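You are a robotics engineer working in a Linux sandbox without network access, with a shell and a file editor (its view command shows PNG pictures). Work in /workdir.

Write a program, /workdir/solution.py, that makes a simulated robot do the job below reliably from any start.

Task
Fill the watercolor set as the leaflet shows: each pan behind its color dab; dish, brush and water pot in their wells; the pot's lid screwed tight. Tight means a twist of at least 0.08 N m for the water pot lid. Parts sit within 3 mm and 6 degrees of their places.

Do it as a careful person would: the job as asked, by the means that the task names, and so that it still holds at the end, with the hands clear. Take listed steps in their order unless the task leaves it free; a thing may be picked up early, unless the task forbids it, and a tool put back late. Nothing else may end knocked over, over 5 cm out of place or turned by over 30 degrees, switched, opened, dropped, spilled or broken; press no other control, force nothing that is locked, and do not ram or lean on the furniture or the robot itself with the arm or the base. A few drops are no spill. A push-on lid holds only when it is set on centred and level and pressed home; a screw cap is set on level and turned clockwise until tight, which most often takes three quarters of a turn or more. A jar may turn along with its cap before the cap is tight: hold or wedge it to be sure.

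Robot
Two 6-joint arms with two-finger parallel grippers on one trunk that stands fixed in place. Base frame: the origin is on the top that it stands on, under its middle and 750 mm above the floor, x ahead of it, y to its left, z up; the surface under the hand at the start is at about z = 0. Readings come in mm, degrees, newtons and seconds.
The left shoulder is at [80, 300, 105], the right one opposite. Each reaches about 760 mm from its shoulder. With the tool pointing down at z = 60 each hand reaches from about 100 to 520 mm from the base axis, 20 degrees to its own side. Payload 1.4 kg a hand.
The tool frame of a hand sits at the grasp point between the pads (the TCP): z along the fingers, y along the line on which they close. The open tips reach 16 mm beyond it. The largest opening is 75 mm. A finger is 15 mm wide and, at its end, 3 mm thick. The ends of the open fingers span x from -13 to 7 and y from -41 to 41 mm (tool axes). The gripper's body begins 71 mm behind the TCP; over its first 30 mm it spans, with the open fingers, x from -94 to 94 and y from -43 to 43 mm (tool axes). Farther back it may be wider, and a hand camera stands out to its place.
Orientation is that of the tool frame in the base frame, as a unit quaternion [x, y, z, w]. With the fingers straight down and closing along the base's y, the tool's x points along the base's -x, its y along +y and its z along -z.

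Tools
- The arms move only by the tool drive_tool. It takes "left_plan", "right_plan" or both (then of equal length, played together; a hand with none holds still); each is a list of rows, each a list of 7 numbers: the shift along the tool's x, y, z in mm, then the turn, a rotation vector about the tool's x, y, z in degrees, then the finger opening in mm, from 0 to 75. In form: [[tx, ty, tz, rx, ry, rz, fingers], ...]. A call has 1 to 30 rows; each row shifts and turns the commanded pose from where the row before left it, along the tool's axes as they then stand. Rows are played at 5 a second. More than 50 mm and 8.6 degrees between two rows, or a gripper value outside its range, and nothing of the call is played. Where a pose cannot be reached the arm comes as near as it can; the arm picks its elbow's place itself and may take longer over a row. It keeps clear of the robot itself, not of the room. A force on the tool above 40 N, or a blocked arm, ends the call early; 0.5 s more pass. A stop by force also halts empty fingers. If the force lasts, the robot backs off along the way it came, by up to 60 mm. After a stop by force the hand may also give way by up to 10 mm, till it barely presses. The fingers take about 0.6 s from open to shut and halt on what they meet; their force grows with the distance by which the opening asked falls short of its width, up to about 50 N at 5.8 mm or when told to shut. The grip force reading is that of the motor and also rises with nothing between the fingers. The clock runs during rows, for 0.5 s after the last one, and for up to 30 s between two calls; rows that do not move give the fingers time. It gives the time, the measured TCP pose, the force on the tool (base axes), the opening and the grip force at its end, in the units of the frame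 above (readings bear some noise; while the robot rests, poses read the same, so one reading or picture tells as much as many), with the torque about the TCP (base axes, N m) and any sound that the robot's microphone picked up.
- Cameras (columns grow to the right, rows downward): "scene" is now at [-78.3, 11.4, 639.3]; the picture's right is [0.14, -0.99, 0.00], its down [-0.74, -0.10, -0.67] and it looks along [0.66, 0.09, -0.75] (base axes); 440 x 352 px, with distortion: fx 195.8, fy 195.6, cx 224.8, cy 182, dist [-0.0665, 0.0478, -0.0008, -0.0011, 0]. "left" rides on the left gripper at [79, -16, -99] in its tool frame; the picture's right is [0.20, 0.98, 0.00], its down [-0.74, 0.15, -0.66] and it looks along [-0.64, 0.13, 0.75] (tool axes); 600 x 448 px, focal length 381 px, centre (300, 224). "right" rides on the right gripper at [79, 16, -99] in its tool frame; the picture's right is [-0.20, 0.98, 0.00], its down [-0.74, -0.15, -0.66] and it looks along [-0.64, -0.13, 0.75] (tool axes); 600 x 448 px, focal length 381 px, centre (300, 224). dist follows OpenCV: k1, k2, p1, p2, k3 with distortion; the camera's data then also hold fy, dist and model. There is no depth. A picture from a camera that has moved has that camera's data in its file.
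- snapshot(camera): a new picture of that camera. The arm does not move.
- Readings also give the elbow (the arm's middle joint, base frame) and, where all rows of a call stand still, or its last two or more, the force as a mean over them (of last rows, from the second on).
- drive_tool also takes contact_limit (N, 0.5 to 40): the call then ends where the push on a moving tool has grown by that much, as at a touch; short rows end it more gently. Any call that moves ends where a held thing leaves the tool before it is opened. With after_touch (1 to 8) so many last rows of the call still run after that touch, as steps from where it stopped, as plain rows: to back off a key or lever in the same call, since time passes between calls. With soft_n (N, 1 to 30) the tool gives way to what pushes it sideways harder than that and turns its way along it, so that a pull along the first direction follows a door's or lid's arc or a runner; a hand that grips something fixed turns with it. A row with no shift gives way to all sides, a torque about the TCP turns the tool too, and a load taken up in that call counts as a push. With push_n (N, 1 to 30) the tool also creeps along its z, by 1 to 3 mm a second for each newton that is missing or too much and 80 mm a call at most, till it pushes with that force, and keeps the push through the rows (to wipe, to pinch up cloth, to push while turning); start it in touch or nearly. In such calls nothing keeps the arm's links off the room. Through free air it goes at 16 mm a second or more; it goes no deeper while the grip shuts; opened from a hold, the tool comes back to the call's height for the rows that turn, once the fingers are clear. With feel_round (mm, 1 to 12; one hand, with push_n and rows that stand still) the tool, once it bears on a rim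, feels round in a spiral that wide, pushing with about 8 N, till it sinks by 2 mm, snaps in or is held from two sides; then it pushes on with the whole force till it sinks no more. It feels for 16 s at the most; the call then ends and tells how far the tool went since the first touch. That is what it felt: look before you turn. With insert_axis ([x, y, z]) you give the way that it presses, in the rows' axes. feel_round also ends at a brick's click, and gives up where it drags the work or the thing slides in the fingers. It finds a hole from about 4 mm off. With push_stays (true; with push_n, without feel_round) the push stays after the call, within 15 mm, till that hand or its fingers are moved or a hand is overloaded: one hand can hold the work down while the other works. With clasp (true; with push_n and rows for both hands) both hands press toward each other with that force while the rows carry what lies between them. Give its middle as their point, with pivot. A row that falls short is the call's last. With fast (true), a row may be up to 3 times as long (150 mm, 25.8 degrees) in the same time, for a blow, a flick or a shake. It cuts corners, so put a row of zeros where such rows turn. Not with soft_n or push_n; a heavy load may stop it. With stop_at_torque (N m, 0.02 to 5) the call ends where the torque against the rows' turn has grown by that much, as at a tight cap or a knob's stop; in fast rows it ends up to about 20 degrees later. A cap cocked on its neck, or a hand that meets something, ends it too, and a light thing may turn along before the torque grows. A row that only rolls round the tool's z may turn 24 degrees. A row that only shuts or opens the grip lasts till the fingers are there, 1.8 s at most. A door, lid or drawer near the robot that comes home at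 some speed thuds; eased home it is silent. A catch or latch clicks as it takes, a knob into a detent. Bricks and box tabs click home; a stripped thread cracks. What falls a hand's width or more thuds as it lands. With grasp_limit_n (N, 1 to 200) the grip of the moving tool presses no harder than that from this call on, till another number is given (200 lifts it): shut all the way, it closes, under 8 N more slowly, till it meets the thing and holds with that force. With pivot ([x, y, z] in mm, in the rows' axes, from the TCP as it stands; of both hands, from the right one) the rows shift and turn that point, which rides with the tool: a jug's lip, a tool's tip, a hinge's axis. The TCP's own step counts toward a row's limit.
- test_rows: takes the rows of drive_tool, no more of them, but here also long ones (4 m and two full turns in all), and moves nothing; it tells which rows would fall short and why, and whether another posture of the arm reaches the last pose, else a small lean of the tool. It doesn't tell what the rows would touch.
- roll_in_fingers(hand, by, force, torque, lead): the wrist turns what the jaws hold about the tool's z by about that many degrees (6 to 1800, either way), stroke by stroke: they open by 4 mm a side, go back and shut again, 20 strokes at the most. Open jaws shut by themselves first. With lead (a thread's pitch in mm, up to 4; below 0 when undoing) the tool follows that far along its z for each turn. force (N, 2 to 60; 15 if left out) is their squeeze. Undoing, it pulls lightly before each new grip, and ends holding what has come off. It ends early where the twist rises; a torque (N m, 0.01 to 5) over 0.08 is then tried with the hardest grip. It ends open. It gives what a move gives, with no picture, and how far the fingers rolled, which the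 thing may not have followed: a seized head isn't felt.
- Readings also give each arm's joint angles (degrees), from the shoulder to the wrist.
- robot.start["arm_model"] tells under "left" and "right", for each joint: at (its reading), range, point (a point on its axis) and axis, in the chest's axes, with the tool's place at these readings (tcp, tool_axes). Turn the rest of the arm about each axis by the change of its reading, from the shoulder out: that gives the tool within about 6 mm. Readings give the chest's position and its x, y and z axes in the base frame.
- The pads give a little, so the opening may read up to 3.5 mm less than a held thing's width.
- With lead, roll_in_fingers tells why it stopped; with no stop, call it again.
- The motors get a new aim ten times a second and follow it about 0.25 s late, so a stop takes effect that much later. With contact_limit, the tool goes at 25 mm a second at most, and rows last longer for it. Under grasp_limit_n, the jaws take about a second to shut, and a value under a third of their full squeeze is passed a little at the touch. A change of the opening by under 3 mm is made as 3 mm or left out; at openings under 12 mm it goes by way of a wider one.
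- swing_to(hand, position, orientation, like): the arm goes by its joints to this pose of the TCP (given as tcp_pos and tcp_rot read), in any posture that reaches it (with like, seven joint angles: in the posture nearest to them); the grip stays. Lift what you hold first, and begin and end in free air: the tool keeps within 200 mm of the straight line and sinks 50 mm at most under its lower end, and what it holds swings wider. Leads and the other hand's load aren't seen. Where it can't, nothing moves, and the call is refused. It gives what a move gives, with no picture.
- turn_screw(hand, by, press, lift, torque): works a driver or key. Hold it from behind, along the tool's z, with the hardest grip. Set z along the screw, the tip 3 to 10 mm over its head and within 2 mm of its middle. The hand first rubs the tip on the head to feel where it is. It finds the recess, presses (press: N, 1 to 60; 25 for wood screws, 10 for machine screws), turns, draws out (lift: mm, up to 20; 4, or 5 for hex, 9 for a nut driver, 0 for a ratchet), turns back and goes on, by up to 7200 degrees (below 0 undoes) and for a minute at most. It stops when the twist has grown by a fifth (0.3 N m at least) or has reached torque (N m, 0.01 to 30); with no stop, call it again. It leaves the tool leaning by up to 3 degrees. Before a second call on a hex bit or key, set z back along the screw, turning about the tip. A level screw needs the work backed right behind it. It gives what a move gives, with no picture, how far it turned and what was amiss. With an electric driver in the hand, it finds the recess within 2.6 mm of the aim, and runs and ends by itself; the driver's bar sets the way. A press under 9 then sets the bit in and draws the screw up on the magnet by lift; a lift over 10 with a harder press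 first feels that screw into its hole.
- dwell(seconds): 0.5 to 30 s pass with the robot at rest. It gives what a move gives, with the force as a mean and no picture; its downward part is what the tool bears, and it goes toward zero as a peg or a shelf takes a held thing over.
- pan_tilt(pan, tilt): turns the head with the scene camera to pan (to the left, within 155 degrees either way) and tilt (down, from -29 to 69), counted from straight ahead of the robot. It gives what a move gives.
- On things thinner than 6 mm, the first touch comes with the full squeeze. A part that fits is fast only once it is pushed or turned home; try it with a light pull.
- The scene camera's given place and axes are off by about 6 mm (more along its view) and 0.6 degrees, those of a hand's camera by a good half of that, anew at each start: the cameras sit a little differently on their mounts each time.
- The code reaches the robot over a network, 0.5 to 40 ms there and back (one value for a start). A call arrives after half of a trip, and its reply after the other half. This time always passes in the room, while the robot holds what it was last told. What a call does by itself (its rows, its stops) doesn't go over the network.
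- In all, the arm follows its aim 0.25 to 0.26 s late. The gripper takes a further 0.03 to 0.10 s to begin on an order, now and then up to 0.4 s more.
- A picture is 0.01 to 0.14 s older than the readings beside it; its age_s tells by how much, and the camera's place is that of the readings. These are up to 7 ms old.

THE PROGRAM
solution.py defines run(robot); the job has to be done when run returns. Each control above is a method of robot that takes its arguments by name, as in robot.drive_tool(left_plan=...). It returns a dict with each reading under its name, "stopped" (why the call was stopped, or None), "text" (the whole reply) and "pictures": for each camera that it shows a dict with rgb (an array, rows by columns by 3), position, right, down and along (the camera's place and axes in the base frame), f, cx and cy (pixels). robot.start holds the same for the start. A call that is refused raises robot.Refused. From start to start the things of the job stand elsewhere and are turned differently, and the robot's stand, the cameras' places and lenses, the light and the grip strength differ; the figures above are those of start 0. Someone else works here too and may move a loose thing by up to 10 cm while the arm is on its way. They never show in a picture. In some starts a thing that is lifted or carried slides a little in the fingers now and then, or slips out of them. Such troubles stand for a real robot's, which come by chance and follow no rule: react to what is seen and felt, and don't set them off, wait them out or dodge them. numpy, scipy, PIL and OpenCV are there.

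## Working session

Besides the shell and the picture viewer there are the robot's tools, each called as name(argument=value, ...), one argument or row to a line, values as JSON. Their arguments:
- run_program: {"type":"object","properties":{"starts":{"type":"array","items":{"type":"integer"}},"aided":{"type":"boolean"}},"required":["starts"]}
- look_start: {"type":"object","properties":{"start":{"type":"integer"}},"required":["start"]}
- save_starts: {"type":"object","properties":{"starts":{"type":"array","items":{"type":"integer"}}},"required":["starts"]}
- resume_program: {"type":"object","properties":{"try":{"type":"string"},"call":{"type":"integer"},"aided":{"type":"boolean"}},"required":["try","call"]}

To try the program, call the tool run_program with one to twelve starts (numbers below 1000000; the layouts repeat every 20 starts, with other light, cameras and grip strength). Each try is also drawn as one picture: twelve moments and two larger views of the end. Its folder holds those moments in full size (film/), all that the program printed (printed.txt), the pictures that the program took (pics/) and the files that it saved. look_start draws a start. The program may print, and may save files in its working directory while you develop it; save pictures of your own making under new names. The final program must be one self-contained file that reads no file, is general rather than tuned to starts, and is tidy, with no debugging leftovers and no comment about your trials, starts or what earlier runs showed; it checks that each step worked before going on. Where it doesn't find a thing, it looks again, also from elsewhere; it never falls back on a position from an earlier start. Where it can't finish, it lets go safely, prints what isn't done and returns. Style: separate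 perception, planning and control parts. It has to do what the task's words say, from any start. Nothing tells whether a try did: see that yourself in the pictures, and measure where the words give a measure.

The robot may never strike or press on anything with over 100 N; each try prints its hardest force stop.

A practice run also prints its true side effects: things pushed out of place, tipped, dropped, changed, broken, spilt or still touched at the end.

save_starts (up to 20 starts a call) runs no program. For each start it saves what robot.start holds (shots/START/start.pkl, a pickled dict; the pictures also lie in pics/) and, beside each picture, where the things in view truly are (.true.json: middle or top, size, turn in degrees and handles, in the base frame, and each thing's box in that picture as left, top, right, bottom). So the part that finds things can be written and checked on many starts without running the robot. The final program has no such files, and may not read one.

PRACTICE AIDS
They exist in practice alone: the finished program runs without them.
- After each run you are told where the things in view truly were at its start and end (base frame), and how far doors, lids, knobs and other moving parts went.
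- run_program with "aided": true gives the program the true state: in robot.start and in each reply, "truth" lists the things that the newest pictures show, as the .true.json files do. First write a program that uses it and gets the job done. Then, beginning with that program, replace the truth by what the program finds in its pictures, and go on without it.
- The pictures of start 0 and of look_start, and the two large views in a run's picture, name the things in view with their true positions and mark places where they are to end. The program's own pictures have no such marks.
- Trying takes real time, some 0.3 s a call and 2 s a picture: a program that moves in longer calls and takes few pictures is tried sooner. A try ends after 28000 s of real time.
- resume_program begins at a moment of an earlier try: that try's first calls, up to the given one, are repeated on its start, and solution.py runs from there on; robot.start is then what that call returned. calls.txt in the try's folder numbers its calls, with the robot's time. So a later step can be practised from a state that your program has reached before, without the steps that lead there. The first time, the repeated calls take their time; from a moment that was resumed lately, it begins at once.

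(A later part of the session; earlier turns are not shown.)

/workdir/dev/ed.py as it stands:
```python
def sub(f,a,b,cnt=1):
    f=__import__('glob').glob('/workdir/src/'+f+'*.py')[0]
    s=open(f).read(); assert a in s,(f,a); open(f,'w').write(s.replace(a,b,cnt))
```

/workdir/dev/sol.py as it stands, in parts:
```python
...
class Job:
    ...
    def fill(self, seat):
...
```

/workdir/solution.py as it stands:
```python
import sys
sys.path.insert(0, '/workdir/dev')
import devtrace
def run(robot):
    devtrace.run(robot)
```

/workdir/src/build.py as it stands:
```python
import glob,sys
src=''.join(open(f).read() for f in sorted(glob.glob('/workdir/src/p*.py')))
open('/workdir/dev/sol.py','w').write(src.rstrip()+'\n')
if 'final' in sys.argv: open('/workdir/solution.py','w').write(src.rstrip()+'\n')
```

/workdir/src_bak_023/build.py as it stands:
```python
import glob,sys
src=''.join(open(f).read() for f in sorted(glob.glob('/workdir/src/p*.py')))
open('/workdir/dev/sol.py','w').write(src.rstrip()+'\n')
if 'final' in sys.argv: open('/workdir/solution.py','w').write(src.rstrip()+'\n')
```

```bash
cd /workdir; cat src/p4*.py; cat dev/cfg_well.py; cat dev/verdict.py; ls runs | tail -30
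```

```text
# ======================================================================================
# Perception: the parts
# ======================================================================================

def turned_around(rotations, step, span=360):
    """Each of these rotations, followed by turns about the vertical."""
    return [turn((0, 0, yaw)) @ rotation for rotation in rotations for yaw in range(0, span, step)]


class Shape:
    """A part's form in its own frame, whose origin is the middle of its underside."""
    name = ""
    half, height, rounding = (0.0, 0.0), 0.0, 0.0  # an upright box whose upright edges are rounded
    symmetry = 1                                   # how many turns about z leave the part as it is
    axis = None                                    # the axis about which a turn doesn't show, if any
    grip_height, grip_force = 0.0, 20.0            # where and how hard the fingertips take it
    patch, tint_share = 40, 0.4                    # a patch this wide shows at least this share of its tint
    play = spread([1.5] * 3, [2.5] * 3)            # how far it may lie off when it is about in its seat
    mark, mark_contrast = None, 0.0                # an inner edge that tells its top from its underside
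    wedged = ()                                    # rotations with which it may stick in a well

    def __init__(self):
        self.round = self.rounding > 0
        self.corners = (cylinder_corners(self.rounding, 0, self.height) if self.round
                        else box_corners(self.half, 0, self.height))
        self.middle = UP * self.height / 2
        self.tiers = [(self.half, 0, self.height, self.rounding)]  # its bulk: half widths, bottom, top, rounding
        self.bearings = np.vstack([(self.corners - self.middle) * (share, share, 1) for share in (1, 0.7, 0.35)])
        self.turns = [flat_pose(0, 0, 0, 360 * k / self.symmetry) for k in range(self.symmetry)]
        self.upright = [np.eye(3)] if self.round else turned_around([np.eye(3)], 15, 360 // self.symmetry)
        self.unusual = (turned_around([turn((0, tilt, 0)) for tilt in (14, 26, 38)], 45)
                        + turned_around([turn((0, 90, 0))], 15, 180))
        self.flipped = pose(UP * self.height, turn((180, 0, 0)))

    def edges(self, eye):
        """The edges of the upright part, as seen from this point of its frame."""
        raise NotImplementedError

    def bare_edges(self, eye):
        """The edges that show however the part lies to the light."""
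        if self.round:
            return cylinder_edges(self.rounding, 0.06 * self.height, 0.95 * self.height, eye, 44, True)
        return box_edges(self.half, 0, self.height, eye, 3, True)

    def model(self, frame):
        return self.edges if frame[2, 2] > 0.6 else self.bare_edges

    def edges_at(self, frame, eye):
        return self.model(frame)(place_points(inverse(frame), eye)).placed(frame)

    def tinted(self, tone):
        """Which of these colors (logarithms of their ratio to the board's) the part may have."""
        raise NotImplementedError

    def guesses(self, cells):
        """Lists of (place, rotation) to try for a patch of tinted cells: the usual poses first."""
        return [[(cells.mean(axis=0), rotation) for rotation in group] for group in (self.upright, self.unusual)]

    def is_flipped(self, picture, frame):
        """Whether the picture plainly shows the other face than a part with this pose would."""
        if self.mark is None:
            return False
        view = place_points(inverse(frame), picture.eye) - self.middle
        expected = view[2] * (self.mark.points[0, 2] - self.middle[2]) > 0
        mark = self.mark.placed(frame if expected else frame @ self.flipped)
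        mark = mark.select(picture.shows(mark.points))
        if abs(view[2]) - self.height / 2 < (view @ view) / 380 or len(mark.points) < 0.6 * len(self.mark.points):
            return False
        pixels, normals = picture.trace(mark)
        strengths = picture.crossings(pixels, normals, mark.change, 2)[1][:, 0]
        contrasts = strengths / (sample(picture.rgb, pixels).mean(axis=1) + 10)
        return (contrasts.clip(0, 0.15).mean() > self.mark_contrast) != expected

    def right_way_up(self, picture, fit):
        """The fit, turned over if the picture calls for that."""
        return fit_resting(picture, self, fit.pose @ self.flipped) if self.is_flipped(picture, fit.pose) else fit

    def rest_height(self, rotation, middles):
        """How high the part's middle lies over each of these places when the part touches the ground."""
        points = self.bearings @ rotation.T
        x, y = (np.asarray(middles)[..., None, k] + points[:, k] for k in (0, 1))
        return np.max(ground_height(x, y) - points[:, 2], axis=-1)

    def nearest_turn(self, frame, other):
        """Of the poses that look like frame, the one that is turned least against other."""
        return max((frame @ step for step in self.turns), key=lambda option: np.sum(option[:3, :3] * other[:3, :3]))

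    def apart(self, first, second):
        """Distance and angle between two poses, as far as they can be told apart."""
        distance = np.linalg.norm(place_points(first, self.middle) - place_points(second, self.middle))
        if self.axis is None:
            return distance, apart(self.nearest_turn(first, second), second)[1]
        return distance, angle_between(first[:3, self.axis], second[:3, self.axis])

    def at(self, middle, rotation):
        return pose(middle - rotation @ self.middle, rotation)

    def resting_on_ray(self, picture, pixel, rotation):
        """The nearest pose with this rotation that touches the ground and has its middle at this pixel."""
        middles = picture.on_plane(pixel, np.arange(65.0, 0, -1)[:, None])
        heights = self.rest_height(rotation, middles)
        first = np.argmax(heights >= middles[:, 2])
        return self.at(picture.on_plane(pixel, min(heights[first], middles[first, 2] + 1)), rotation)

    def lowered_on_ray(self, picture, frame, drop):
        """The pose that lies lower by drop and has its middle at the same pixel."""
        middle = place_points(frame, self.middle)
        return self.at(picture.on_plane(picture.project(middle), middle[2] - drop), frame[:3, :3])


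def whitish(tone):
    return (tone.min(axis=-1) > 0.25) & (np.abs(tone[..., 0] - tone[..., 2] - 0.12) < 0.25)


class Pan(Shape):
    name, half, height, symmetry, grip_height = "pan", (16.0, 11.0), 14.0, 2, 9.5
    patch, tint_share = 36, 0.07
    RIM, PAINT = rectangle_edges((0, 0), half, 13.5, -WHITER, 3), rectangle_edges((0, 0), (14.7, 9.7), 13.85, WHITER, 3)
    mark, mark_contrast = PAINT, 0.048

    def __init__(self):
        super().__init__()
        self.unusual = (turned_around([turn((22, 0, 0)), turn((0, 22, 0)), turn((68, 0, 0))], 15)
                        + turned_around([turn((90, 0, 0)), turn((0, 90, 0))], 15, 180))
        self.wedged = turned_around([turn((0, pitch, 0)) @ turn((roll, 0, 0))
                                     for pitch, step in ((0, 45), (16, 18), (32, 22.5), (50, 30), (70, 45))
                                     for roll in np.arange(90, 270, step)], 15)

    def edges(self, eye):
        outline = box_edges(self.half, 0.3, 13.5, eye, 4)
        if unit(eye - UP * self.height)[2] < 0.2:
            return outline
        grazed = (eye[2] - self.height) / (eye @ eye) < 1 / 300  # the far rim is then too thin to be seen
        rims = [rim.select(rim.outward @ unit(eye) > (-0.35 if grazed else -1)) for rim in (self.RIM, self.PAINT)]
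        return Edges.join([outline.select((outline.points[:, 2] < 13) | grazed), *rims])

    def tinted(self, tone):
        return whitish(tone)


class Dish(Shape):
    name, half, height, rounding, symmetry, grip_height = "dish", (26.0, 26.0), 15.0, 26.0, 24, 9.0
    axis = 2
    mark, mark_contrast = ring_edges((0, 0), 22.9, 14.3, BRIGHTER, 20), 0.014

    def edges(self, eye):
        outline = cylinder_edges(25.95, 0.8, 14.2, eye, 44)
        return Edges.join([outline, self.mark]) if unit(eye - UP * self.height)[2] > 0.15 else outline

    def tinted(self, tone):
        return whitish(tone)


class Lid(Shape):
    name, half, height, rounding, symmetry, grip_height = "lid", (16.5, 16.5), 12.0, 16.5, 24, 5.0
    axis, grip_force = 2, 35.0
    patch, tint_share = 26, 0.5
    play = spread([0.4, 0.4, 4], [2] * 3)
    TOP = ring_edges((0, 0), 16.15, 11.15, -BRIGHTER, 30)
    mark, mark_contrast = ring_edges((0, 0), 13.6, 0.2, BRIGHTER, 20), 0.08

    def edges(self, eye):
        outline = cylinder_edges(16.33, 0.25, 11.45, eye, 44)
        return Edges.join([outline, self.TOP.select((self.TOP.outward @ unit(eye) > 0.3) & (eye[2] > 30))])

    def tinted(self, tone):
        return (tone[..., 1] < -0.12) & (tone[..., 0] - tone[..., 1] > 0.05) & (np.ptp(tone, axis=-1) < 0.35)


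class Pot(Shape):
    name, half, height, symmetry, grip_height = "water pot", (18.0, 18.0), 41.0, 4, 21.0
    tint_share = 0.33
    SHOULDER, NECK_RADIUS = 31.0, 12.4
    BODY, NECK = Solid(box_corners(half, 0, SHOULDER), -0.5), Solid(cylinder_corners(NECK_RADIUS, SHOULDER, 41), 0.5)
    MOUTH = Edges.join([ring_edges((0, 0), 9.4, 40.2, BRIGHTER, 22), ring_edges((0, 0), 12.4, 40.2, ANY_CHANGE, 16)])

    def __init__(self):
        super().__init__()
        radius = self.NECK_RADIUS
        self.tiers = [(self.half, 0, self.SHOULDER, 0), ((radius, radius), self.SHOULDER, self.height, radius)]
        self.unusual = turned_around([turn((0, tilt, 0)) for tilt in (25, 65, 90, 115)], 15)

    def bare_edges(self, eye):
        return self.edges(eye, True)

    def edges(self, eye, creases=False):
        body = box_edges(self.half, 0, self.SHOULDER, eye, 3, creases)
        neck = cylinder_edges(self.NECK_RADIUS, self.SHOULDER, self.height, eye, 16)
        neck = self.MOUTH if unit(eye - UP * self.height)[2] > 0.25 else neck.select(neck.points[:, 2] > self.SHOULDER)
        return Edges.join([body.select(in_sight(body.points, eye, [self.NECK])),
                           neck.select(in_sight(neck.points, eye, [self.BODY]))])

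    def right_way_up(self, picture, fit):
        """The body is nearly a cube, so the neck is tried on each of its faces."""
        if fit.pose[2, 2] > 0.99 and fit.support > 0.85:
            return fit
        body, fits = pose(UP * self.SHOULDER / 2), []
        for vector in ((90, 0, 0), (-90, 0, 0), (0, 90, 0), (0, -90, 0), (180, 0, 0)):
            other = fit.pose @ body @ pose(rotation=turn(vector)) @ inverse(body)
            pixel = picture.project(place_points(other, self.middle))
            fits.append(fit_resting(picture, self, self.resting_on_ray(picture, pixel, other[:3, :3])))
        best = max(fits, key=lambda other: other.merit(0.5))
        return best if best.merit(0.5) > fit.merit(0.5) + 1 else fit

    def tinted(self, tone):
        red, green, blue = np.moveaxis(tone, -1, 0)
        return (green - red > 0.02) & (blue - red > 0.12) & (np.abs(blue - green - 0.17) < 0.13)


class Brush(Shape):
    """Lies along its x axis, with the hairs toward +x."""
    name, half, height, grip_height = "brush", (70.0, 4.0), 8.0, 3.5
    axis, tint_share = 0, 0.13
    play = spread([0.6, 4, 0.5], [0.5] * 3)
    FROM_SHAFT = pose((0, 0, 4), turn((0, 90, 0)))

    def __init__(self):
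        super().__init__()
        self.bearings[:, 1] = 0
        self.flipped = flat_pose(-40, 0, 0, 180)  # end for end, with the handle where it was

    def guesses(self, cells):
        along = np.r_[cv2.fitLine(cells[:, :2].astype(np.float32), cv2.DIST_HUBER, 0, 0.1, 0.01)[:2, 0], 0]
        yaw = np.degrees(np.arctan2(along[1], along[0]))
        rotations = [turn((0, 0, yaw + extra)) for extra in (-3, 0, 3, 177, 180, 183)]
        return [[(cells.mean(axis=0) + rotation[:, 0] * offset, rotation)
                 for rotation in rotations for offset in (-20, 0, 20, 40, 60)]]

    def edges(self, eye):
        eye = place_points(inverse(self.FROM_SHAFT), eye)
        pieces = [cone_sides((3.8, 3.8), (-70, 30), eye, YELLOWER, 24),
                  cone_sides((3.9, 3.4), (30, 52), eye, ANY_CHANGE, 4),
                  cone_sides((3.1, 0.5), (58, 70), eye, ANY_CHANGE, 3)]
        for z, radius, change in ((-69.7, 3.8, -YELLOWER), (30, 4.0, BRIGHTER), (52.1, 3.4, -WHITER)):
            ring = ring_edges((0, 0), radius, z, change, 16)
            facing = ring.outward @ unit(eye * (1, 1, 0)) * (-1 if eye[2] < z < 0 else 1)
            pieces.append(ring._replace(outward=np.tile(UP, (16, 1))).select(facing > 0.6))
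        return Edges.join(pieces).placed(self.FROM_SHAFT)

    bare_edges = edges

    def is_flipped(self, picture, frame):
        """Whether the picture plainly shows the head at the handle's other end, or none at this one."""
        here, there = (self._head_contrast(picture, option) for option in (frame, frame @ self.flipped))
        return here < 0.4 * there or (here < 0.11 and not there < 0.11)

    def _head_contrast(self, picture, frame):
        """How much ferrule and hairs stand out from what lies on either side, or NaN if they are hidden."""
        line = place_points(frame, self.middle + np.outer(np.arange(34, 63, 2), X_AXIS))
        aside = unit(np.cross(frame[:3, 0], line - picture.eye))
        rows = line[:, None] + aside[:, None] * np.array([-7.5, -1.5, 0, 1.5, 7.5])[:, None]
        rows = rows[picture.shows(rows.reshape(-1, 3)).reshape(-1, 5).all(axis=1)]
        if len(rows) < 7:
            return np.nan
        colors = np.log(sample(picture.rgb, picture.project(rows)) + 10)
        contrasts = np.linalg.norm(colors[:, [0, -1]] - colors[:, 1:-1].mean(axis=1, keepdims=True), axis=2)
        return np.percentile(contrasts.min(axis=1), 70)

    def unrolled(self, frame):
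        """The same pose of the shaft, with the frame's y axis level."""
        aside = unit(np.cross(UP, frame[:3, 0]))
        return self.at(place_points(frame, self.middle), np.c_[frame[:3, 0], aside, np.cross(frame[:3, 0], aside)])

    def tinted(self, tone):
        return (tone[..., 2] - tone[..., 0] > 0.17) & (tone[..., 2] - tone[..., 1] > 0.2) & (tone[..., 1] < 0.35)


PAN, DISH, BRUSH, POT, LID = Pan(), Dish(), Brush(), Pot(), Lid()


class Ground:
    """A picture laid onto the work area, cell by cell, with its colors measured against the board's."""
    CELL, LEVEL, RANGE = 2.0, 20.0, 320.0
    GRAZING = 0.35  # a view that rises by less than this tells little
    POINTS = np.stack(np.meshgrid(np.arange(-220, 165, CELL), np.arange(-560, 560, CELL), [LEVEL], indexing="ij"),
                      axis=-1)[:, :, 0]

    def __init__(self, picture, board_color):
        self.picture = picture
        points = self.POINTS.reshape(-1, 3)
        shown = np.linalg.norm(points - picture.eye, axis=1) < self.RANGE
        shown[shown] = picture.shows(points[shown])
        self.shown = shown.reshape(self.POINTS.shape[:2])
        picture.blockers.append(HOLDER_SOLID)
        self.pixels = picture.project(self.POINTS)
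        colors = sample(picture.rgb, self.pixels)
        behind = picture.on_plane(self.pixels, BOARD_TOP)[..., :2] - BOARD_MIDDLE
        beyond = (np.abs(behind) - BOARD_HALF).max(axis=-1)
        on_mat = self.shown & (beyond < -10) & ((np.abs(self.POINTS[..., :2]) - HOLDER_HALF).max(axis=-1) > 25)
        self.board_color = np.median(colors[on_mat], axis=0) if on_mat.sum() > 500 else board_color
        self.tones = self.tone(colors)
        brightness = cv2.GaussianBlur(self.tones.mean(axis=-1), (0, 0), 0.8)
        rough = cv2.morphologyEx(brightness, cv2.MORPH_GRADIENT, np.ones((3, 3))) > 0.1
        rough &= (beyond > 16) & (cv2.erode(self.shown.astype(np.uint8), np.ones((7, 7))) > 0)
        rough = (cv2.dilate(rough.astype(np.uint8), np.ones((7, 7))) > 0) & (behind[..., 0] < BOARD_HALF[0])
        self.notable = (beyond < -3) | rough

    def tone(self, colors):
        return np.log((colors + 10) / (self.board_color + 10)).astype(np.float32)

    def covered_by(self, corners, margin):
        """The cells that a convex body hides."""
        feet = (self.picture.on_plane(self.picture.project(corners), self.LEVEL) - self.POINTS[0, 0]) / self.CELL
        hull = cv2.convexHull(feet[:, 1::-1].round().clip(-2000, 2000).astype(np.int32))
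        mask = cv2.fillConvexPoly(np.zeros(self.shown.shape, np.uint8), hull, 1)
        return cv2.polylines(mask, [hull], True, 1, int(2 * margin / self.CELL) + 1) > 0

    def hide(self, corners):
        """Takes a known body out of the search, along with what lies behind it."""
        self.shown &= ~self.covered_by(corners, 2)
        self.picture.blockers.append(Solid(corners, 0.5))

    def search(self, shape, thorough):
        """Yields the poses of the parts of this shape that the picture shows; if thorough, wedged ones too."""
        tinted = shape.tinted(self.tones) & (self.notable | (shape not in (PAN, DISH)))
        tinted &= unit(self.picture.eye - self.POINTS)[..., 2] > self.GRAZING
        for _ in range(24 if shape is PAN else 6):
            tinted &= self.shown
            share, around = (cv2.blur(tinted.astype(np.float32), (int(size * shape.patch / self.CELL),) * 2)
                             for size in (1, 2.2))
            if share.max() < shape.tint_share:
                return
            salience = np.where(share < shape.tint_share, -1, share - around * (shape is LID))
            peak = self.POINTS[np.unravel_index(salience.argmax(), share.shape)]
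            near = np.linalg.norm(self.POINTS - peak, axis=-1) < 0.75 * shape.patch
            found = self._identify(shape, self.POINTS[near & tinted], thorough)
            if found is None:
                tinted &= ~near
            else:
                yield found
                self.hide(place_points(found, shape.corners))

    def _identify(self, shape, cells, thorough):
        picture, groups, middle = self.picture, shape.guesses(cells), cells.mean(axis=0)
        if thorough and (np.abs(middle[:2]) < HOLDER_HALF + 20).all():
            groups.append([(middle, rotation) for rotation in shape.wedged])
        radius = (0.6 if shape is DISH else 0.35) * shape.patch * picture.focal / np.linalg.norm(cells[0] - picture.eye)
        good, rival = [], 0.0  # an unusual pose has to fit clearly better than the usual ones did
        for group in groups:
            ranked = []
            for place, rotation in group:
                guess = shape.resting_on_ray(picture, picture.project(place), rotation)
                edges = shape.edges_at(guess, picture.eye)
                shift, score = picture.best_shift(edges, radius, 2.5)
                ranked.append((score / np.sqrt(len(edges.points)), picture.project(place) + shift, rotation))
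            ranked.sort(key=lambda guess: -guess[0])
            fits = [fit_resting(picture, shape, shape.resting_on_ray(picture, *guess[1:]))
                    for guess in ranked[:max(4, len(ranked) // 50)]]
            sunk = [shape.lowered_on_ray(picture, fit.pose, 9) for fit in fits if thorough and fit.support > 0.4]
            sunk = [frame for frame in sunk if in_a_well(place_points(frame, shape.corners)).any()]
            fits += [fit_resting(picture, shape, frame) for frame in sunk]
            leaning = [fit for fit in fits if fit.support > 0.5 and fit.pose[2, 2] < 0.995]
            fits += [fit_resting(picture, shape, fit.pose) for fit in leaning]
            fits = [shape.right_way_up(picture, fit) for fit in fits if fit.support > 0.45]
            good += [fit for fit in fits if self.bears_out(shape, fit) and fit.support > rival]
            if any(fit.pose[2, 2] > 0.6 for fit in good):
                break
            rival = rival or 0.1 + max([fit.support for fit in fits if fit.pose[2, 2] > 0.6], default=0)
        return max(good, key=lambda fit: fit.merit(0.65 if thorough else 0.5)).pose if good else None

    def bears_out(self, shape, fit, expected=None):
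        """Whether a fit is well supported, shows enough of the part and has the part's tint. An unusual pose
        takes more proof, one that was expected less."""
        eye = place_points(inverse(fit.pose), self.picture.eye)
        flat = np.abs(fit.pose[2, :3]).max() > 0.99
        care = 0.0 if fit.pose[2, 2] > 0.99 else 0.04 if flat or shape is POT else 0.1
        sunk = in_a_well(shape.edges_at(fit.pose, self.picture.eye).points)
        least_count = ((0.7 if expected is None else 0.5) + care) * max(np.sum(~sunk), len(sunk) / 2)
        if expected is not None and np.all(np.less(shape.apart(fit.pose, expected), (4, 6))):
            care = care / 2 - 0.06
        if fit.support < 0.7 + care or fit.weakest < 0.38 + care or fit.count < least_count:
            return False
        if shape is PAN and not flat and unit(eye)[2] < 0.4 and not sunk.any():
            return False
        on_holder = ground_height(*place_points(fit.pose, shape.middle)[:2]) == HOLDER_TOP
        if shape in (PAN, DISH) and on_holder and fit.pose[2, 2] < 0.99 and self.looks_wooden(shape, fit.pose):
            return False
        return self.has_tint(shape, fit.pose)

    def looks_wooden(self, shape, frame):
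        """Whether the part's place is hardly paler than the wood around it; a glare makes wood look whitish."""
        inside, widened = (self.covered_by(place_points(frame, shape.corners), rim) & self.shown for rim in (0, 10))
        warmth = self.tones[..., 0] - self.tones[..., 2]
        around = warmth[widened & ~inside]
        return len(around) > 0 and np.sum(warmth[inside] < np.percentile(around, 60) - 0.14) < 0.15 * inside.sum()

    def has_tint(self, shape, frame):
        covered = self.covered_by(place_points(frame, shape.corners), 0) & self.shown
        return shape.tinted(self.tones[covered]).sum() > 0.5 * shape.tint_share * covered.sum()

    def paint(self, frame, half):
        """The tone of a flat patch that lies in this frame's xy plane, or None if it is hidden."""
        grid = np.array(list(itertools.product(*[np.linspace(-h, h, 6) for h in half], [0.0])))
        facing = unit(self.picture.eye - frame[:3, 3]) @ frame[:3, 2] > 0.3
        color = self.picture.color_at(place_points(frame, grid)) if facing else None
        return None if color is None else self.tone(color)


def fit_part(picture, shape, guess, deviations, reaches=(8, 4, 2)):
    """Fits a shape whose middle may be shifted and turned by so much from where the guess has it."""
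    def model(eye):
        edges = shape.model(guess)(eye + shape.middle)
        return edges._replace(points=edges.points - shape.middle)

    fit = fit_edges([(picture, model)], guess @ pose(shape.middle), deviations, reaches, swell=0.25)
    return fit._replace(pose=fit.pose @ pose(-shape.middle))


def fit_resting(picture, shape, guess):
    """Fits a shape freely, then prefers the pose that lies flat on the ground if it fits as well."""
    free = fit_part(picture, shape, guess, spread([6, 6, 4], [7, 7, 10]), (10, 8, 4, 2))
    if shape is BRUSH:  # so thin that a picture hardly tells its distance
        frame = BRUSH.unrolled(free.pose)
        pixel = picture.project(place_points(frame, shape.middle))
        free = free._replace(pose=shape.resting_on_ray(picture, pixel, frame[:3, :3]))
    lowest = np.abs(free.pose[2, :3]).argmax()
    lean = np.cross(free.pose[:3, lowest] * np.sign(free.pose[2, lowest]), UP)
    if np.linalg.norm(lean) > 0.2:
        return free
    level = turn(unit(lean) * np.degrees(np.arcsin(np.linalg.norm(lean)))) @ free.pose[:3, :3]
    middle = place_points(free.pose, shape.middle)
    start = shape.resting_on_ray(picture, picture.project(middle), level)
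    if np.linalg.norm(place_points(start, shape.middle) - middle) > 13:
        return free
    flat = fit_part(picture, shape, start, spread([4, 4, 0.3], [0.3, 0.3, 6]), (4, 2))
    return flat if flat.support > free.support - (0.08 if lowest == 2 else 0.15) else free

# practice only: lets go of pans over the holder's wells, to rehearse the recovery
import sol, devtrace
from sol import *
from devtrace import log,G
def main(robot):
    rng=np.random.default_rng(int(abs(robot.start['left_tcp_pos'][0]*1000+robot.start['right_tcp_pos'][1]*77)))
    old=Job.carry; done=set()
    def carry(job,arm,frame):
        if arm.load.shape is PAN and job.current not in done and arm.load_pose[2,2]>0.9:
            done.add(job.current)
            where=POT_WELL if rng.random()<0.75 else DISH_WELL
            off=rng.uniform(-11,11,2)*(1 if where is POT_WELL else 1.8)
            fr=pose((*(where+off),40),turn((0,0,rng.uniform(-25,25)))@frame[:3,:3])
            tool=fr@inverse(arm.held)
            if arm.room(tool[None])[0]>3:
                job.travel(arm,tool); arm.drive([],arm.load_width()+6)
                log('TESTDROP at',arm.load_pose[:3,3]); arm.drive([],0)
                raise Setback('test drop')
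        return old(job,arm,frame)
    Job.carry=carry
    job=Job(robot,inverse(survey(robot))); job.prepare()
    for seat in job.scene.seats[:9]:
        job.current=seat; job.fill(seat)
        if not job.is_done(seat): print('FAILED',seat.name); break
# success by the last truth of an aided run: python3 verdict.py RUNPREFIX
import sys,re
from ds import *
for d in sorted(glob.glob(f'/workdir/runs/{sys.argv[1]}*')):
    L=open(d+'/log.txt').read()
    print(os.path.basename(d),L.strip().split('\n')[-1],'looks',L.count('] look'),'gone',L.count('GONE'),'plans',L.count('PLAN'),'recover',L.count('RECOVER'),'screws',L.count('SCREW'),'short',L.count('SHORT'),'sounds',L.count('SOUND'))
030_start149
030_start154
031_start2
032_start160
032_start161
032_start162
032_start163
032_start164
032_start165
032_start166
032_start167
032_start168
032_start169
033_start164
033_start168
034_start142
034_start146
034_start154
034_start168
035_start151
035_start153
035_start157
036_start151
036_start153
037_start151
037_start153
037_start157
038_start151
038_start157
038_start159
```

```bash
cd /workdir/dev; python3 - <<'E'
from ed import sub
sub('p8', """        self.busy = None  # the arm that is not parked
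""", """        self.busy = None  # the arm that is not parked
        self.last_visit, self.misleading = None, []  # lookouts: the latest, and those whose views led to no plan
""")
sub('p8', """        lookouts = self.lookouts[arm]
        self.unseen""", """        lookouts, self.last_visit = self.lookouts[arm], (arm, index)
        self.unseen""")
sub('p8', """        tried = []
        for _ in range(3):
            weights =""", """        tried = self.misleading[-4:]
        for _ in range(3):
            weights =""")
sub('p8', """            part.range = np.inf
            for arm in self.arms:
                arm.barred.clear()
        elif""", """            part.range = np.inf
            self.misleading.append(self.last_visit)
            for arm in self.arms:
                arm.barred.clear()
        elif""")
sub('p8', """    def fill(self, seat):
        for arm""", """    def fill(self, seat):
        self.misleading.clear()
        for arm""")
E
cd ..; python3 src/build.py; grep -n "last_visit\|misleading" dev/sol.py; cat dev/devtrace.py | head -120
```

```text
1854:        self.last_visit, self.misleading = None, []  # lookouts: the latest, and those whose views led to no plan
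1886:        lookouts, self.last_visit = self.lookouts[arm], (arm, index)
1935:        tried = self.misleading[-4:]
2143:            self.misleading.append(self.last_visit)
2153:        self.misleading.clear()
"""dev-only logging around sol.py"""
import sys, time, pickle, copy, traceback, functools
import numpy as np
import sol
from sol import *
np.set_printoptions(precision=1, suppress=True, linewidth=200)
NAMES={'large watercolor pan':PAN,'square water pot':POT,'small mixing dish':DISH,'short wash brush':BRUSH,'water pot lid':LID}
class G: f=None; n=0; truth=None; origin=None; looks=[]; t=0; pic=0; job=None; t0=time.time()
def log(*a):
    print(f'[{G.n:3d} {G.t:5.0f}s]',*a,file=G.f,flush=True)
def strip(r):
    r=dict(r)
    if 'pictures' in r: r['pictures']={k:{a:b for a,b in v.items() if a!='rgb'} for k,v in r['pictures'].items()}
    return r
class Rec:
    def __init__(s,robot):
        s.robot=robot; s.start=robot.start; s.Refused=robot.Refused; s.calls=[]
        s.note(robot.start)
    def note(s,r):
        t=r.get('truth')
        if t:
            G.truth=t if isinstance(t,list) else t.get('things',t)
            if G.origin is None:
                for x in G.truth:
                    if x['name']=='short wash brush': G.origin=np.array([x['centre'][0]-124.3,x['centre'][1],0])
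                for x in G.truth:
                    if x['name']=='wooden pan holder': G.origin=np.array([x['centre'][0],x['centre'][1],0])
        G.t=r.get('t',G.t)
    def __getattr__(s,name):
        def call(**k):
            r=getattr(s.robot,name)(**k); G.n+=1
            s.calls.append((name,k,strip(r))); s.note(r)
            if name=='snapshot': G.pic+=1
            if 'out of reach' in r.get('text',''): log('   SHORT',[l[-120:] for l in r['text'].split('\n') if 'out of reach' in l])
            if r.get('stopped'): log('   STOP',name,str(r['stopped'])[:150])
            if 'sound' in r.get('text','').lower() or 'heard' in r.get('text','').lower(): log('   SOUND',[l for l in r['text'].split('\n') if 'sound' in l.lower() or 'heard' in l.lower()])
            return r
        return call
def true_near(shape,mid):
    if not G.truth or G.origin is None: return None
    c=[(np.linalg.norm(np.array(x['centre'])-G.origin-mid),i) for i,x in enumerate(G.truth) if NAMES.get(x['name']) is shape]
    if not c: return None
    d,i=min(c); x=G.truth[i]
    return (np.array(x['centre'])-G.origin,x['yaw'],x['tilt']) if d<25 else None
def desc(shape,fr):
    m=place_points(fr,shape.middle); yaw=np.degrees(np.arctan2(fr[1,0],fr[0,0])); tilt=angle_between(fr[:3,2],UP)
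    s=f'{shape.name} {m} y{yaw:.0f} t{tilt:.0f}'
    t=true_near(shape,m)
    if t:
        dy=(yaw-t[1]+45)%90-45
        s+=f' ERR{m-t[0]} dy{0 if shape.round else dy:.1f} tt{t[2]}'
    return s
def wrap(cls,name,before=None,after=None):
    old=getattr(cls,name)
    @functools.wraps(old)
    def new(self,*a,**k):
        c=before(self,*a,**k) if before else None
        t=time.process_time()
        r=old(self,*a,**k)
        if after: after(self,r,c,time.process_time()-t,*a,**k)
        return r
    setattr(cls,name,new)
def install():
    old=sol.locate
    def locate(p,d,s):
        G.fit=old(p,d,s); return G.fit
    sol.locate=locate
    def b_look(job,arm):
        G.job=job
        return {p:(p.pose.copy(),p.range) for p in job.scene.parts}, arm.tool, (None if arm.held is None else arm.held.copy())
    def a_look(job,r,c,dt,arm):
        old,tool,held=c; f=G.fit
        log(f'look {arm.hand} pic{G.pic} at {arm.tool[:3,3]} sup {f.support:.2f} n {f.count} corr {twist_between(tool,arm.tool)} cpu {dt:.1f} parts {len(job.scene.parts)}')
        for p in job.scene.parts:
            if p not in old: log('     new',desc(p.shape,p.pose),f'r{p.range:.0f}')
            elif p.range!=old[p][1] and (old[p][1]==np.inf or p.range<190 and ground_height(*p.middle[:2])<25 or p.shape.apart(p.pose,old[p][0])[0]>3): log('     upd',desc(p.shape,p.pose),f'r{p.range:.0f}')
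        for p in old:
            if p not in job.scene.parts: log('     GONE',desc(p.shape,p.pose))
        if arm.load and hasattr(G,'hfit'): log('     held',desc(arm.load.shape,G.camera@inverse(arm.mount)@arm.held),'d',twist_between(held,arm.held),f'sup {G.hfit.support:.2f} n {G.hfit.count}')
        G.looks.append(dict(pic=G.pic,n=G.n,hand=arm.hand,camera=G.camera,mount=arm.mount,gap=arm.gap,board=arm.board_color,before=[(p.shape.name,*old[p]) for p in old],
            after=[(p.shape.name,p.pose,p.range,p.paint.total,p.paint.weight) for p in job.scene.parts],load=arm.load and arm.load.shape.name,held0=held,held=arm.held,truth=G.truth,origin=G.origin,
            dabs=[(s.dab.total,s.dab.weight) for s in job.scene.seats[:12]]))
    wrap(Job,'look',b_look,a_look)
    def a_pic(arm,r,c,dt,*a): G.camera=r[0].camera
    wrap(Arm,'picture',None,a_pic)
    old_fp=sol.fit_part
    def fit_part(*a,**k):
        r=old_fp(*a,**k); G.fits=(getattr(G,'fits',[])+[r])[-2:]; return r
    sol.fit_part=fit_part
    def a_ml(arm,r,c,dt,*a): G.hfit=G.fits[0] if G.fits[0].support>G.fits[1].support-0.04 else G.fits[1]
    wrap(Arm,'measure_load',None,a_ml)
    def a_read(arm,r,c,dt,reply): arm.force,arm.torque=np.array(reply[f"{arm.hand}_wrist_force"]),np.array(reply[f"{arm.hand}_ft_torque"])
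    wrap(Arm,'_read',None,a_read)
    def a_move(pl,m,c,dt,part,seat,*a,**k):
        if m is None: log('PLAN none',seat and seat.name); return
        t0,t1=m.start@m.grip,m.target@m.grip
        log(f'PLAN {seat and seat.name}: {m.arm.hand} w{m.width} {desc(part.shape,part.pose)} tilt {angle_between(t0[:3,2],-UP):.0f}->{angle_between(t1[:3,2],-UP):.0f} rest {None if m.rest is None else m.rest[:3,3]} cpu {dt:.1f}')
    wrap(Planner,'move',None,a_move)
    def a_settle(arm,r,c,dt,tool,*a,**k): log(f'   settle {G.n-c} calls err {twist_between(tool,arm.tool)} F {arm.force}')
    wrap(Arm,'settle',lambda *a,**k:G.n,a_settle)
    def a_follow(arm,r,c,dt,tools,*a,**k):
        if len(tools)>1: log(f'   follow {len(tools)} err {twist_between(tools[-1],arm.tool)} F {arm.force} gap {arm.gap}'+(f' T {arm.torque[2]:.2f} yaw {arm.yaw:.0f}' if 'stop_at_torque' in k else ''))
    wrap(Arm,'follow',None,a_follow)
    wrap(Arm,'grip',None,lambda arm,*a,**k: log(f'   grip gap {arm.gap}'))
    wrap(Arm,'calibrate_mount',lambda arm:arm.mount,lambda arm,r,c,dt: log('mount',twist_between(c,arm.mount)))
    wrap(Job,'let_go',lambda job,arm,e: log('   release',twist_between(e,arm.tool@arm.held)))
    wrap(Job,'fill',lambda job,seat:(save_state(job),log('FILL',seat.name)))
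    wrap(Job,'review',lambda job:(save_state(job),log('FILL review')))
    wrap(Job,'screw',lambda job,*a:log('SCREW'))
    wrap(Job,'recover',lambda job,*a: log('RECOVER',sys.exc_info()[1]))
def save_state(job):
    robots=[a.robot for a in job.arms]; L=job.lookouts
    for a in job.arms: a.robot=None
    job.lookouts={}
    class Pk(pickle.Pickler):
        def persistent_id(s,o): return o.name if isinstance(o,Shape) else None
    Pk(open(f'state_{G.n}.pkl','wb')).dump((job,G.origin))
    job.lookouts=L
    for a,r in zip(job.arms,robots): a.robot=r
def load_state(path,robot):
```

run_program(
  starts=[159,153],
  aided=true,
)

```text
start 159: the program ran to its end; ended at 368 s after 172 calls; force stops 0; side effects: none; picture: runs/039_start159/film.png
truly, at the start (base frame, mm): large watercolor pan middle [300.0, -20.0, 19.0], turned -89.0 degrees; square water pot middle [321.0, -86.0, 33.0], turned 13.0 degrees; large watercolor pan middle [220.0, 360.0, 19.0], turned -99.0 degrees; large watercolor pan middle [380.0, 425.0, 19.0], turned -110.0 degrees; short wash brush middle [409.0, 170.0, 23.0], turned -90.0 degrees; large watercolor pan middle [204.0, -9.0, 19.0], turned -122.0 degrees; large watercolor pan middle [220.0, 490.0, 19.0], turned -83.0 degrees; large watercolor pan middle [380.0, -20.0, 19.0], turned -110.0 degrees; large watercolor pan middle [300.0, 360.0, 19.0], turned -110.0 degrees; small mixing dish middle [183.0, -133.0, 20.0], turned 28.0 degrees; large watercolor pan middle [380.0, 360.0, 19.0], turned -76.0 degrees; water pot lid middle [317.0, -234.0, 18.0], turned -24.0 degrees; watercolor board middle [305.0, 170.0, 12.0], turned -90.0 degrees; wooden pan holder middle [285.0, 170.0, 21.0], turned -90.0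 degrees; watercolor set leaflet middle [570.0, 159.0, 133.0], turned -92.0 degrees; napkin middle [562.0, 577.0, 18.0], its own corners [[598.0, 611.0, 1.0], [642.0, 528.0, 1.0], [567.0, 650.0, 1.0], [527.0, 670.0, 1.0]], 22% lying open
truly, at the end (base frame, mm): large watercolor pan middle [218.0, -80.0, 28.0], turned -39.0 degrees; square water pot middle [321.0, -86.0, 33.0], turned 13.0 degrees; short wash brush middle [409.0, 170.0, 23.0], turned -90.0 degrees; large watercolor pan middle [204.0, -9.0, 19.0], turned -122.0 degrees; large watercolor pan middle [220.0, 425.0, 19.0], turned -94.0 degrees; large watercolor pan middle [220.0, 490.0, 19.0], turned -83.0 degrees; large watercolor pan middle [380.0, -20.0, 19.0], turned -110.0 degrees; small mixing dish middle [183.0, -133.0, 20.0], turned 28.0 degrees; water pot lid middle [317.0, -234.0, 18.0], turned -24.0 degrees; wooden pan holder middle [285.0, 170.0, 21.0], turned -90.0 degrees; watercolor board middle [305.0, 170.0, 12.0], turned -90.0 degrees; watercolor set leaflet middle [570.0, 159.0, 133.0], turned -92.0 degrees
pan 1 of the back row: test drop
pan 1 of the back row: the pan is not as it was seen before
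pan 1 of the back row: the pan is not as it was seen before
pan 1 of the back row: the pan is not as it was seen before
pan 1 of the back row: the pan is not as it was seen before
pan 1 of the back row: the pan is not as it was seen before
pan 1 of the back row: the pan is not as it was seen before
pan 1 of the back row: the fingers missed the pan
pan 1 of the back row: the pan is not as it was seen before
pan 1 of the back row: the pan is not as it was seen before
pan 1 of the back row: the pan is not as it was seen before
FAILED pan 1 of the back row

start 153: the program ran to its end; ended at 703 s after 330 calls; force stops 0; side effects: none; picture: runs/039_start153/film.png
truly, at the start (base frame, mm): large watercolor pan middle [380.0, 240.0, 19.0], turned -68.0 degrees; large watercolor pan middle [300.0, 240.0, 19.0], turned -77.0 degrees; large watercolor pan middle [300.0, -270.0, 19.0], turned -89.0 degrees; square water pot middle [256.0, -350.0, 33.0], turned 29.0 degrees; large watercolor pan middle [220.0, 110.0, 19.0], turned -99.0 degrees; large watercolor pan middle [370.0, 187.0, 19.0], turned 23.0 degrees; short wash brush middle [409.0, -80.0, 23.0], turned -90.0 degrees; large watercolor pan middle [233.0, -255.0, 19.0], turned -15.0 degrees; large watercolor pan middle [220.0, 175.0, 19.0], turned -94.0 degrees; large watercolor pan middle [220.0, 240.0, 19.0], turned -83.0 degrees; large watercolor pan middle [380.0, -270.0, 19.0], turned -110.0 degrees; large watercolor pan middle [300.0, 110.0, 19.0], turned -110.0 degrees; small mixing dish middle [220.0, -480.0, 20.0], turned 80.0 degrees; large watercolor pan middle [300.0, 175.0, 19.0], turned -102.0 degrees; large watercolor pan middle [380.0, 110.0, 19.0], turned -76.0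 degrees; napkin middle [562.0, 327.0, 18.0], its own corners [[598.0, 361.0, 1.0], [642.0, 278.0, 1.0], [567.0, 400.0, 1.0], [527.0, 420.0, 1.0]], 22% lying open
truly, at the end (base frame, mm): large watercolor pan middle [380.0, 240.0, 19.0], turned -68.0 degrees; large watercolor pan middle [330.0, 32.0, 31.0], turned -90.0 degrees; large watercolor pan middle [331.0, -26.0, 31.0], turned -90.0 degrees; square water pot middle [256.0, -350.0, 33.0], turned 29.0 degrees; large watercolor pan middle [331.0, -55.0, 31.0], turned -90.0 degrees; large watercolor pan middle [330.0, -84.0, 31.0], turned -90.0 degrees; short wash brush middle [409.0, -80.0, 23.0], turned -90.0 degrees; large watercolor pan middle [322.0, -183.0, 25.0], turned -95.0 degrees; large watercolor pan middle [220.0, 175.0, 19.0], turned -94.0 degrees; large watercolor pan middle [220.0, 240.0, 19.0], turned -83.0 degrees; large watercolor pan middle [380.0, -270.0, 19.0], turned -110.0 degrees; large watercolor pan middle [300.0, 110.0, 19.0], turned -110.0 degrees; small mixing dish middle [220.0, -480.0, 20.0], turned 80.0 degrees; large watercolor pan middle [300.0, 175.0, 19.0], turned -102.0 degrees; large watercolor pan middle [330.0, 3.0, 31.0], turned -90.0 degrees; water pot lid middle [305.0, -473.0, 18.0], turned -62.0 degrees
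pan 2 of the back row: the pan is not as it was seen before
pan 3 of the back row: test drop
pan 3 of the back row: the pan is not as it was seen before
pan 3 of the back row: the fingers missed the pan
pan 4 of the back row: test drop
pan 6 of the back row: test drop
pan 6 of the back row: the pan is not as it was seen before
pan 6 of the back row: the fingers missed the pan
pan 6 of the back row: the fingers missed the pan
pan 6 of the back row: the fingers missed the pan
pan 6 of the back row: the fingers missed the pan
pan 6 of the back row: the fingers missed the pan
pan 6 of the back row: the fingers missed the pan
FAILED pan 6 of the back row
```

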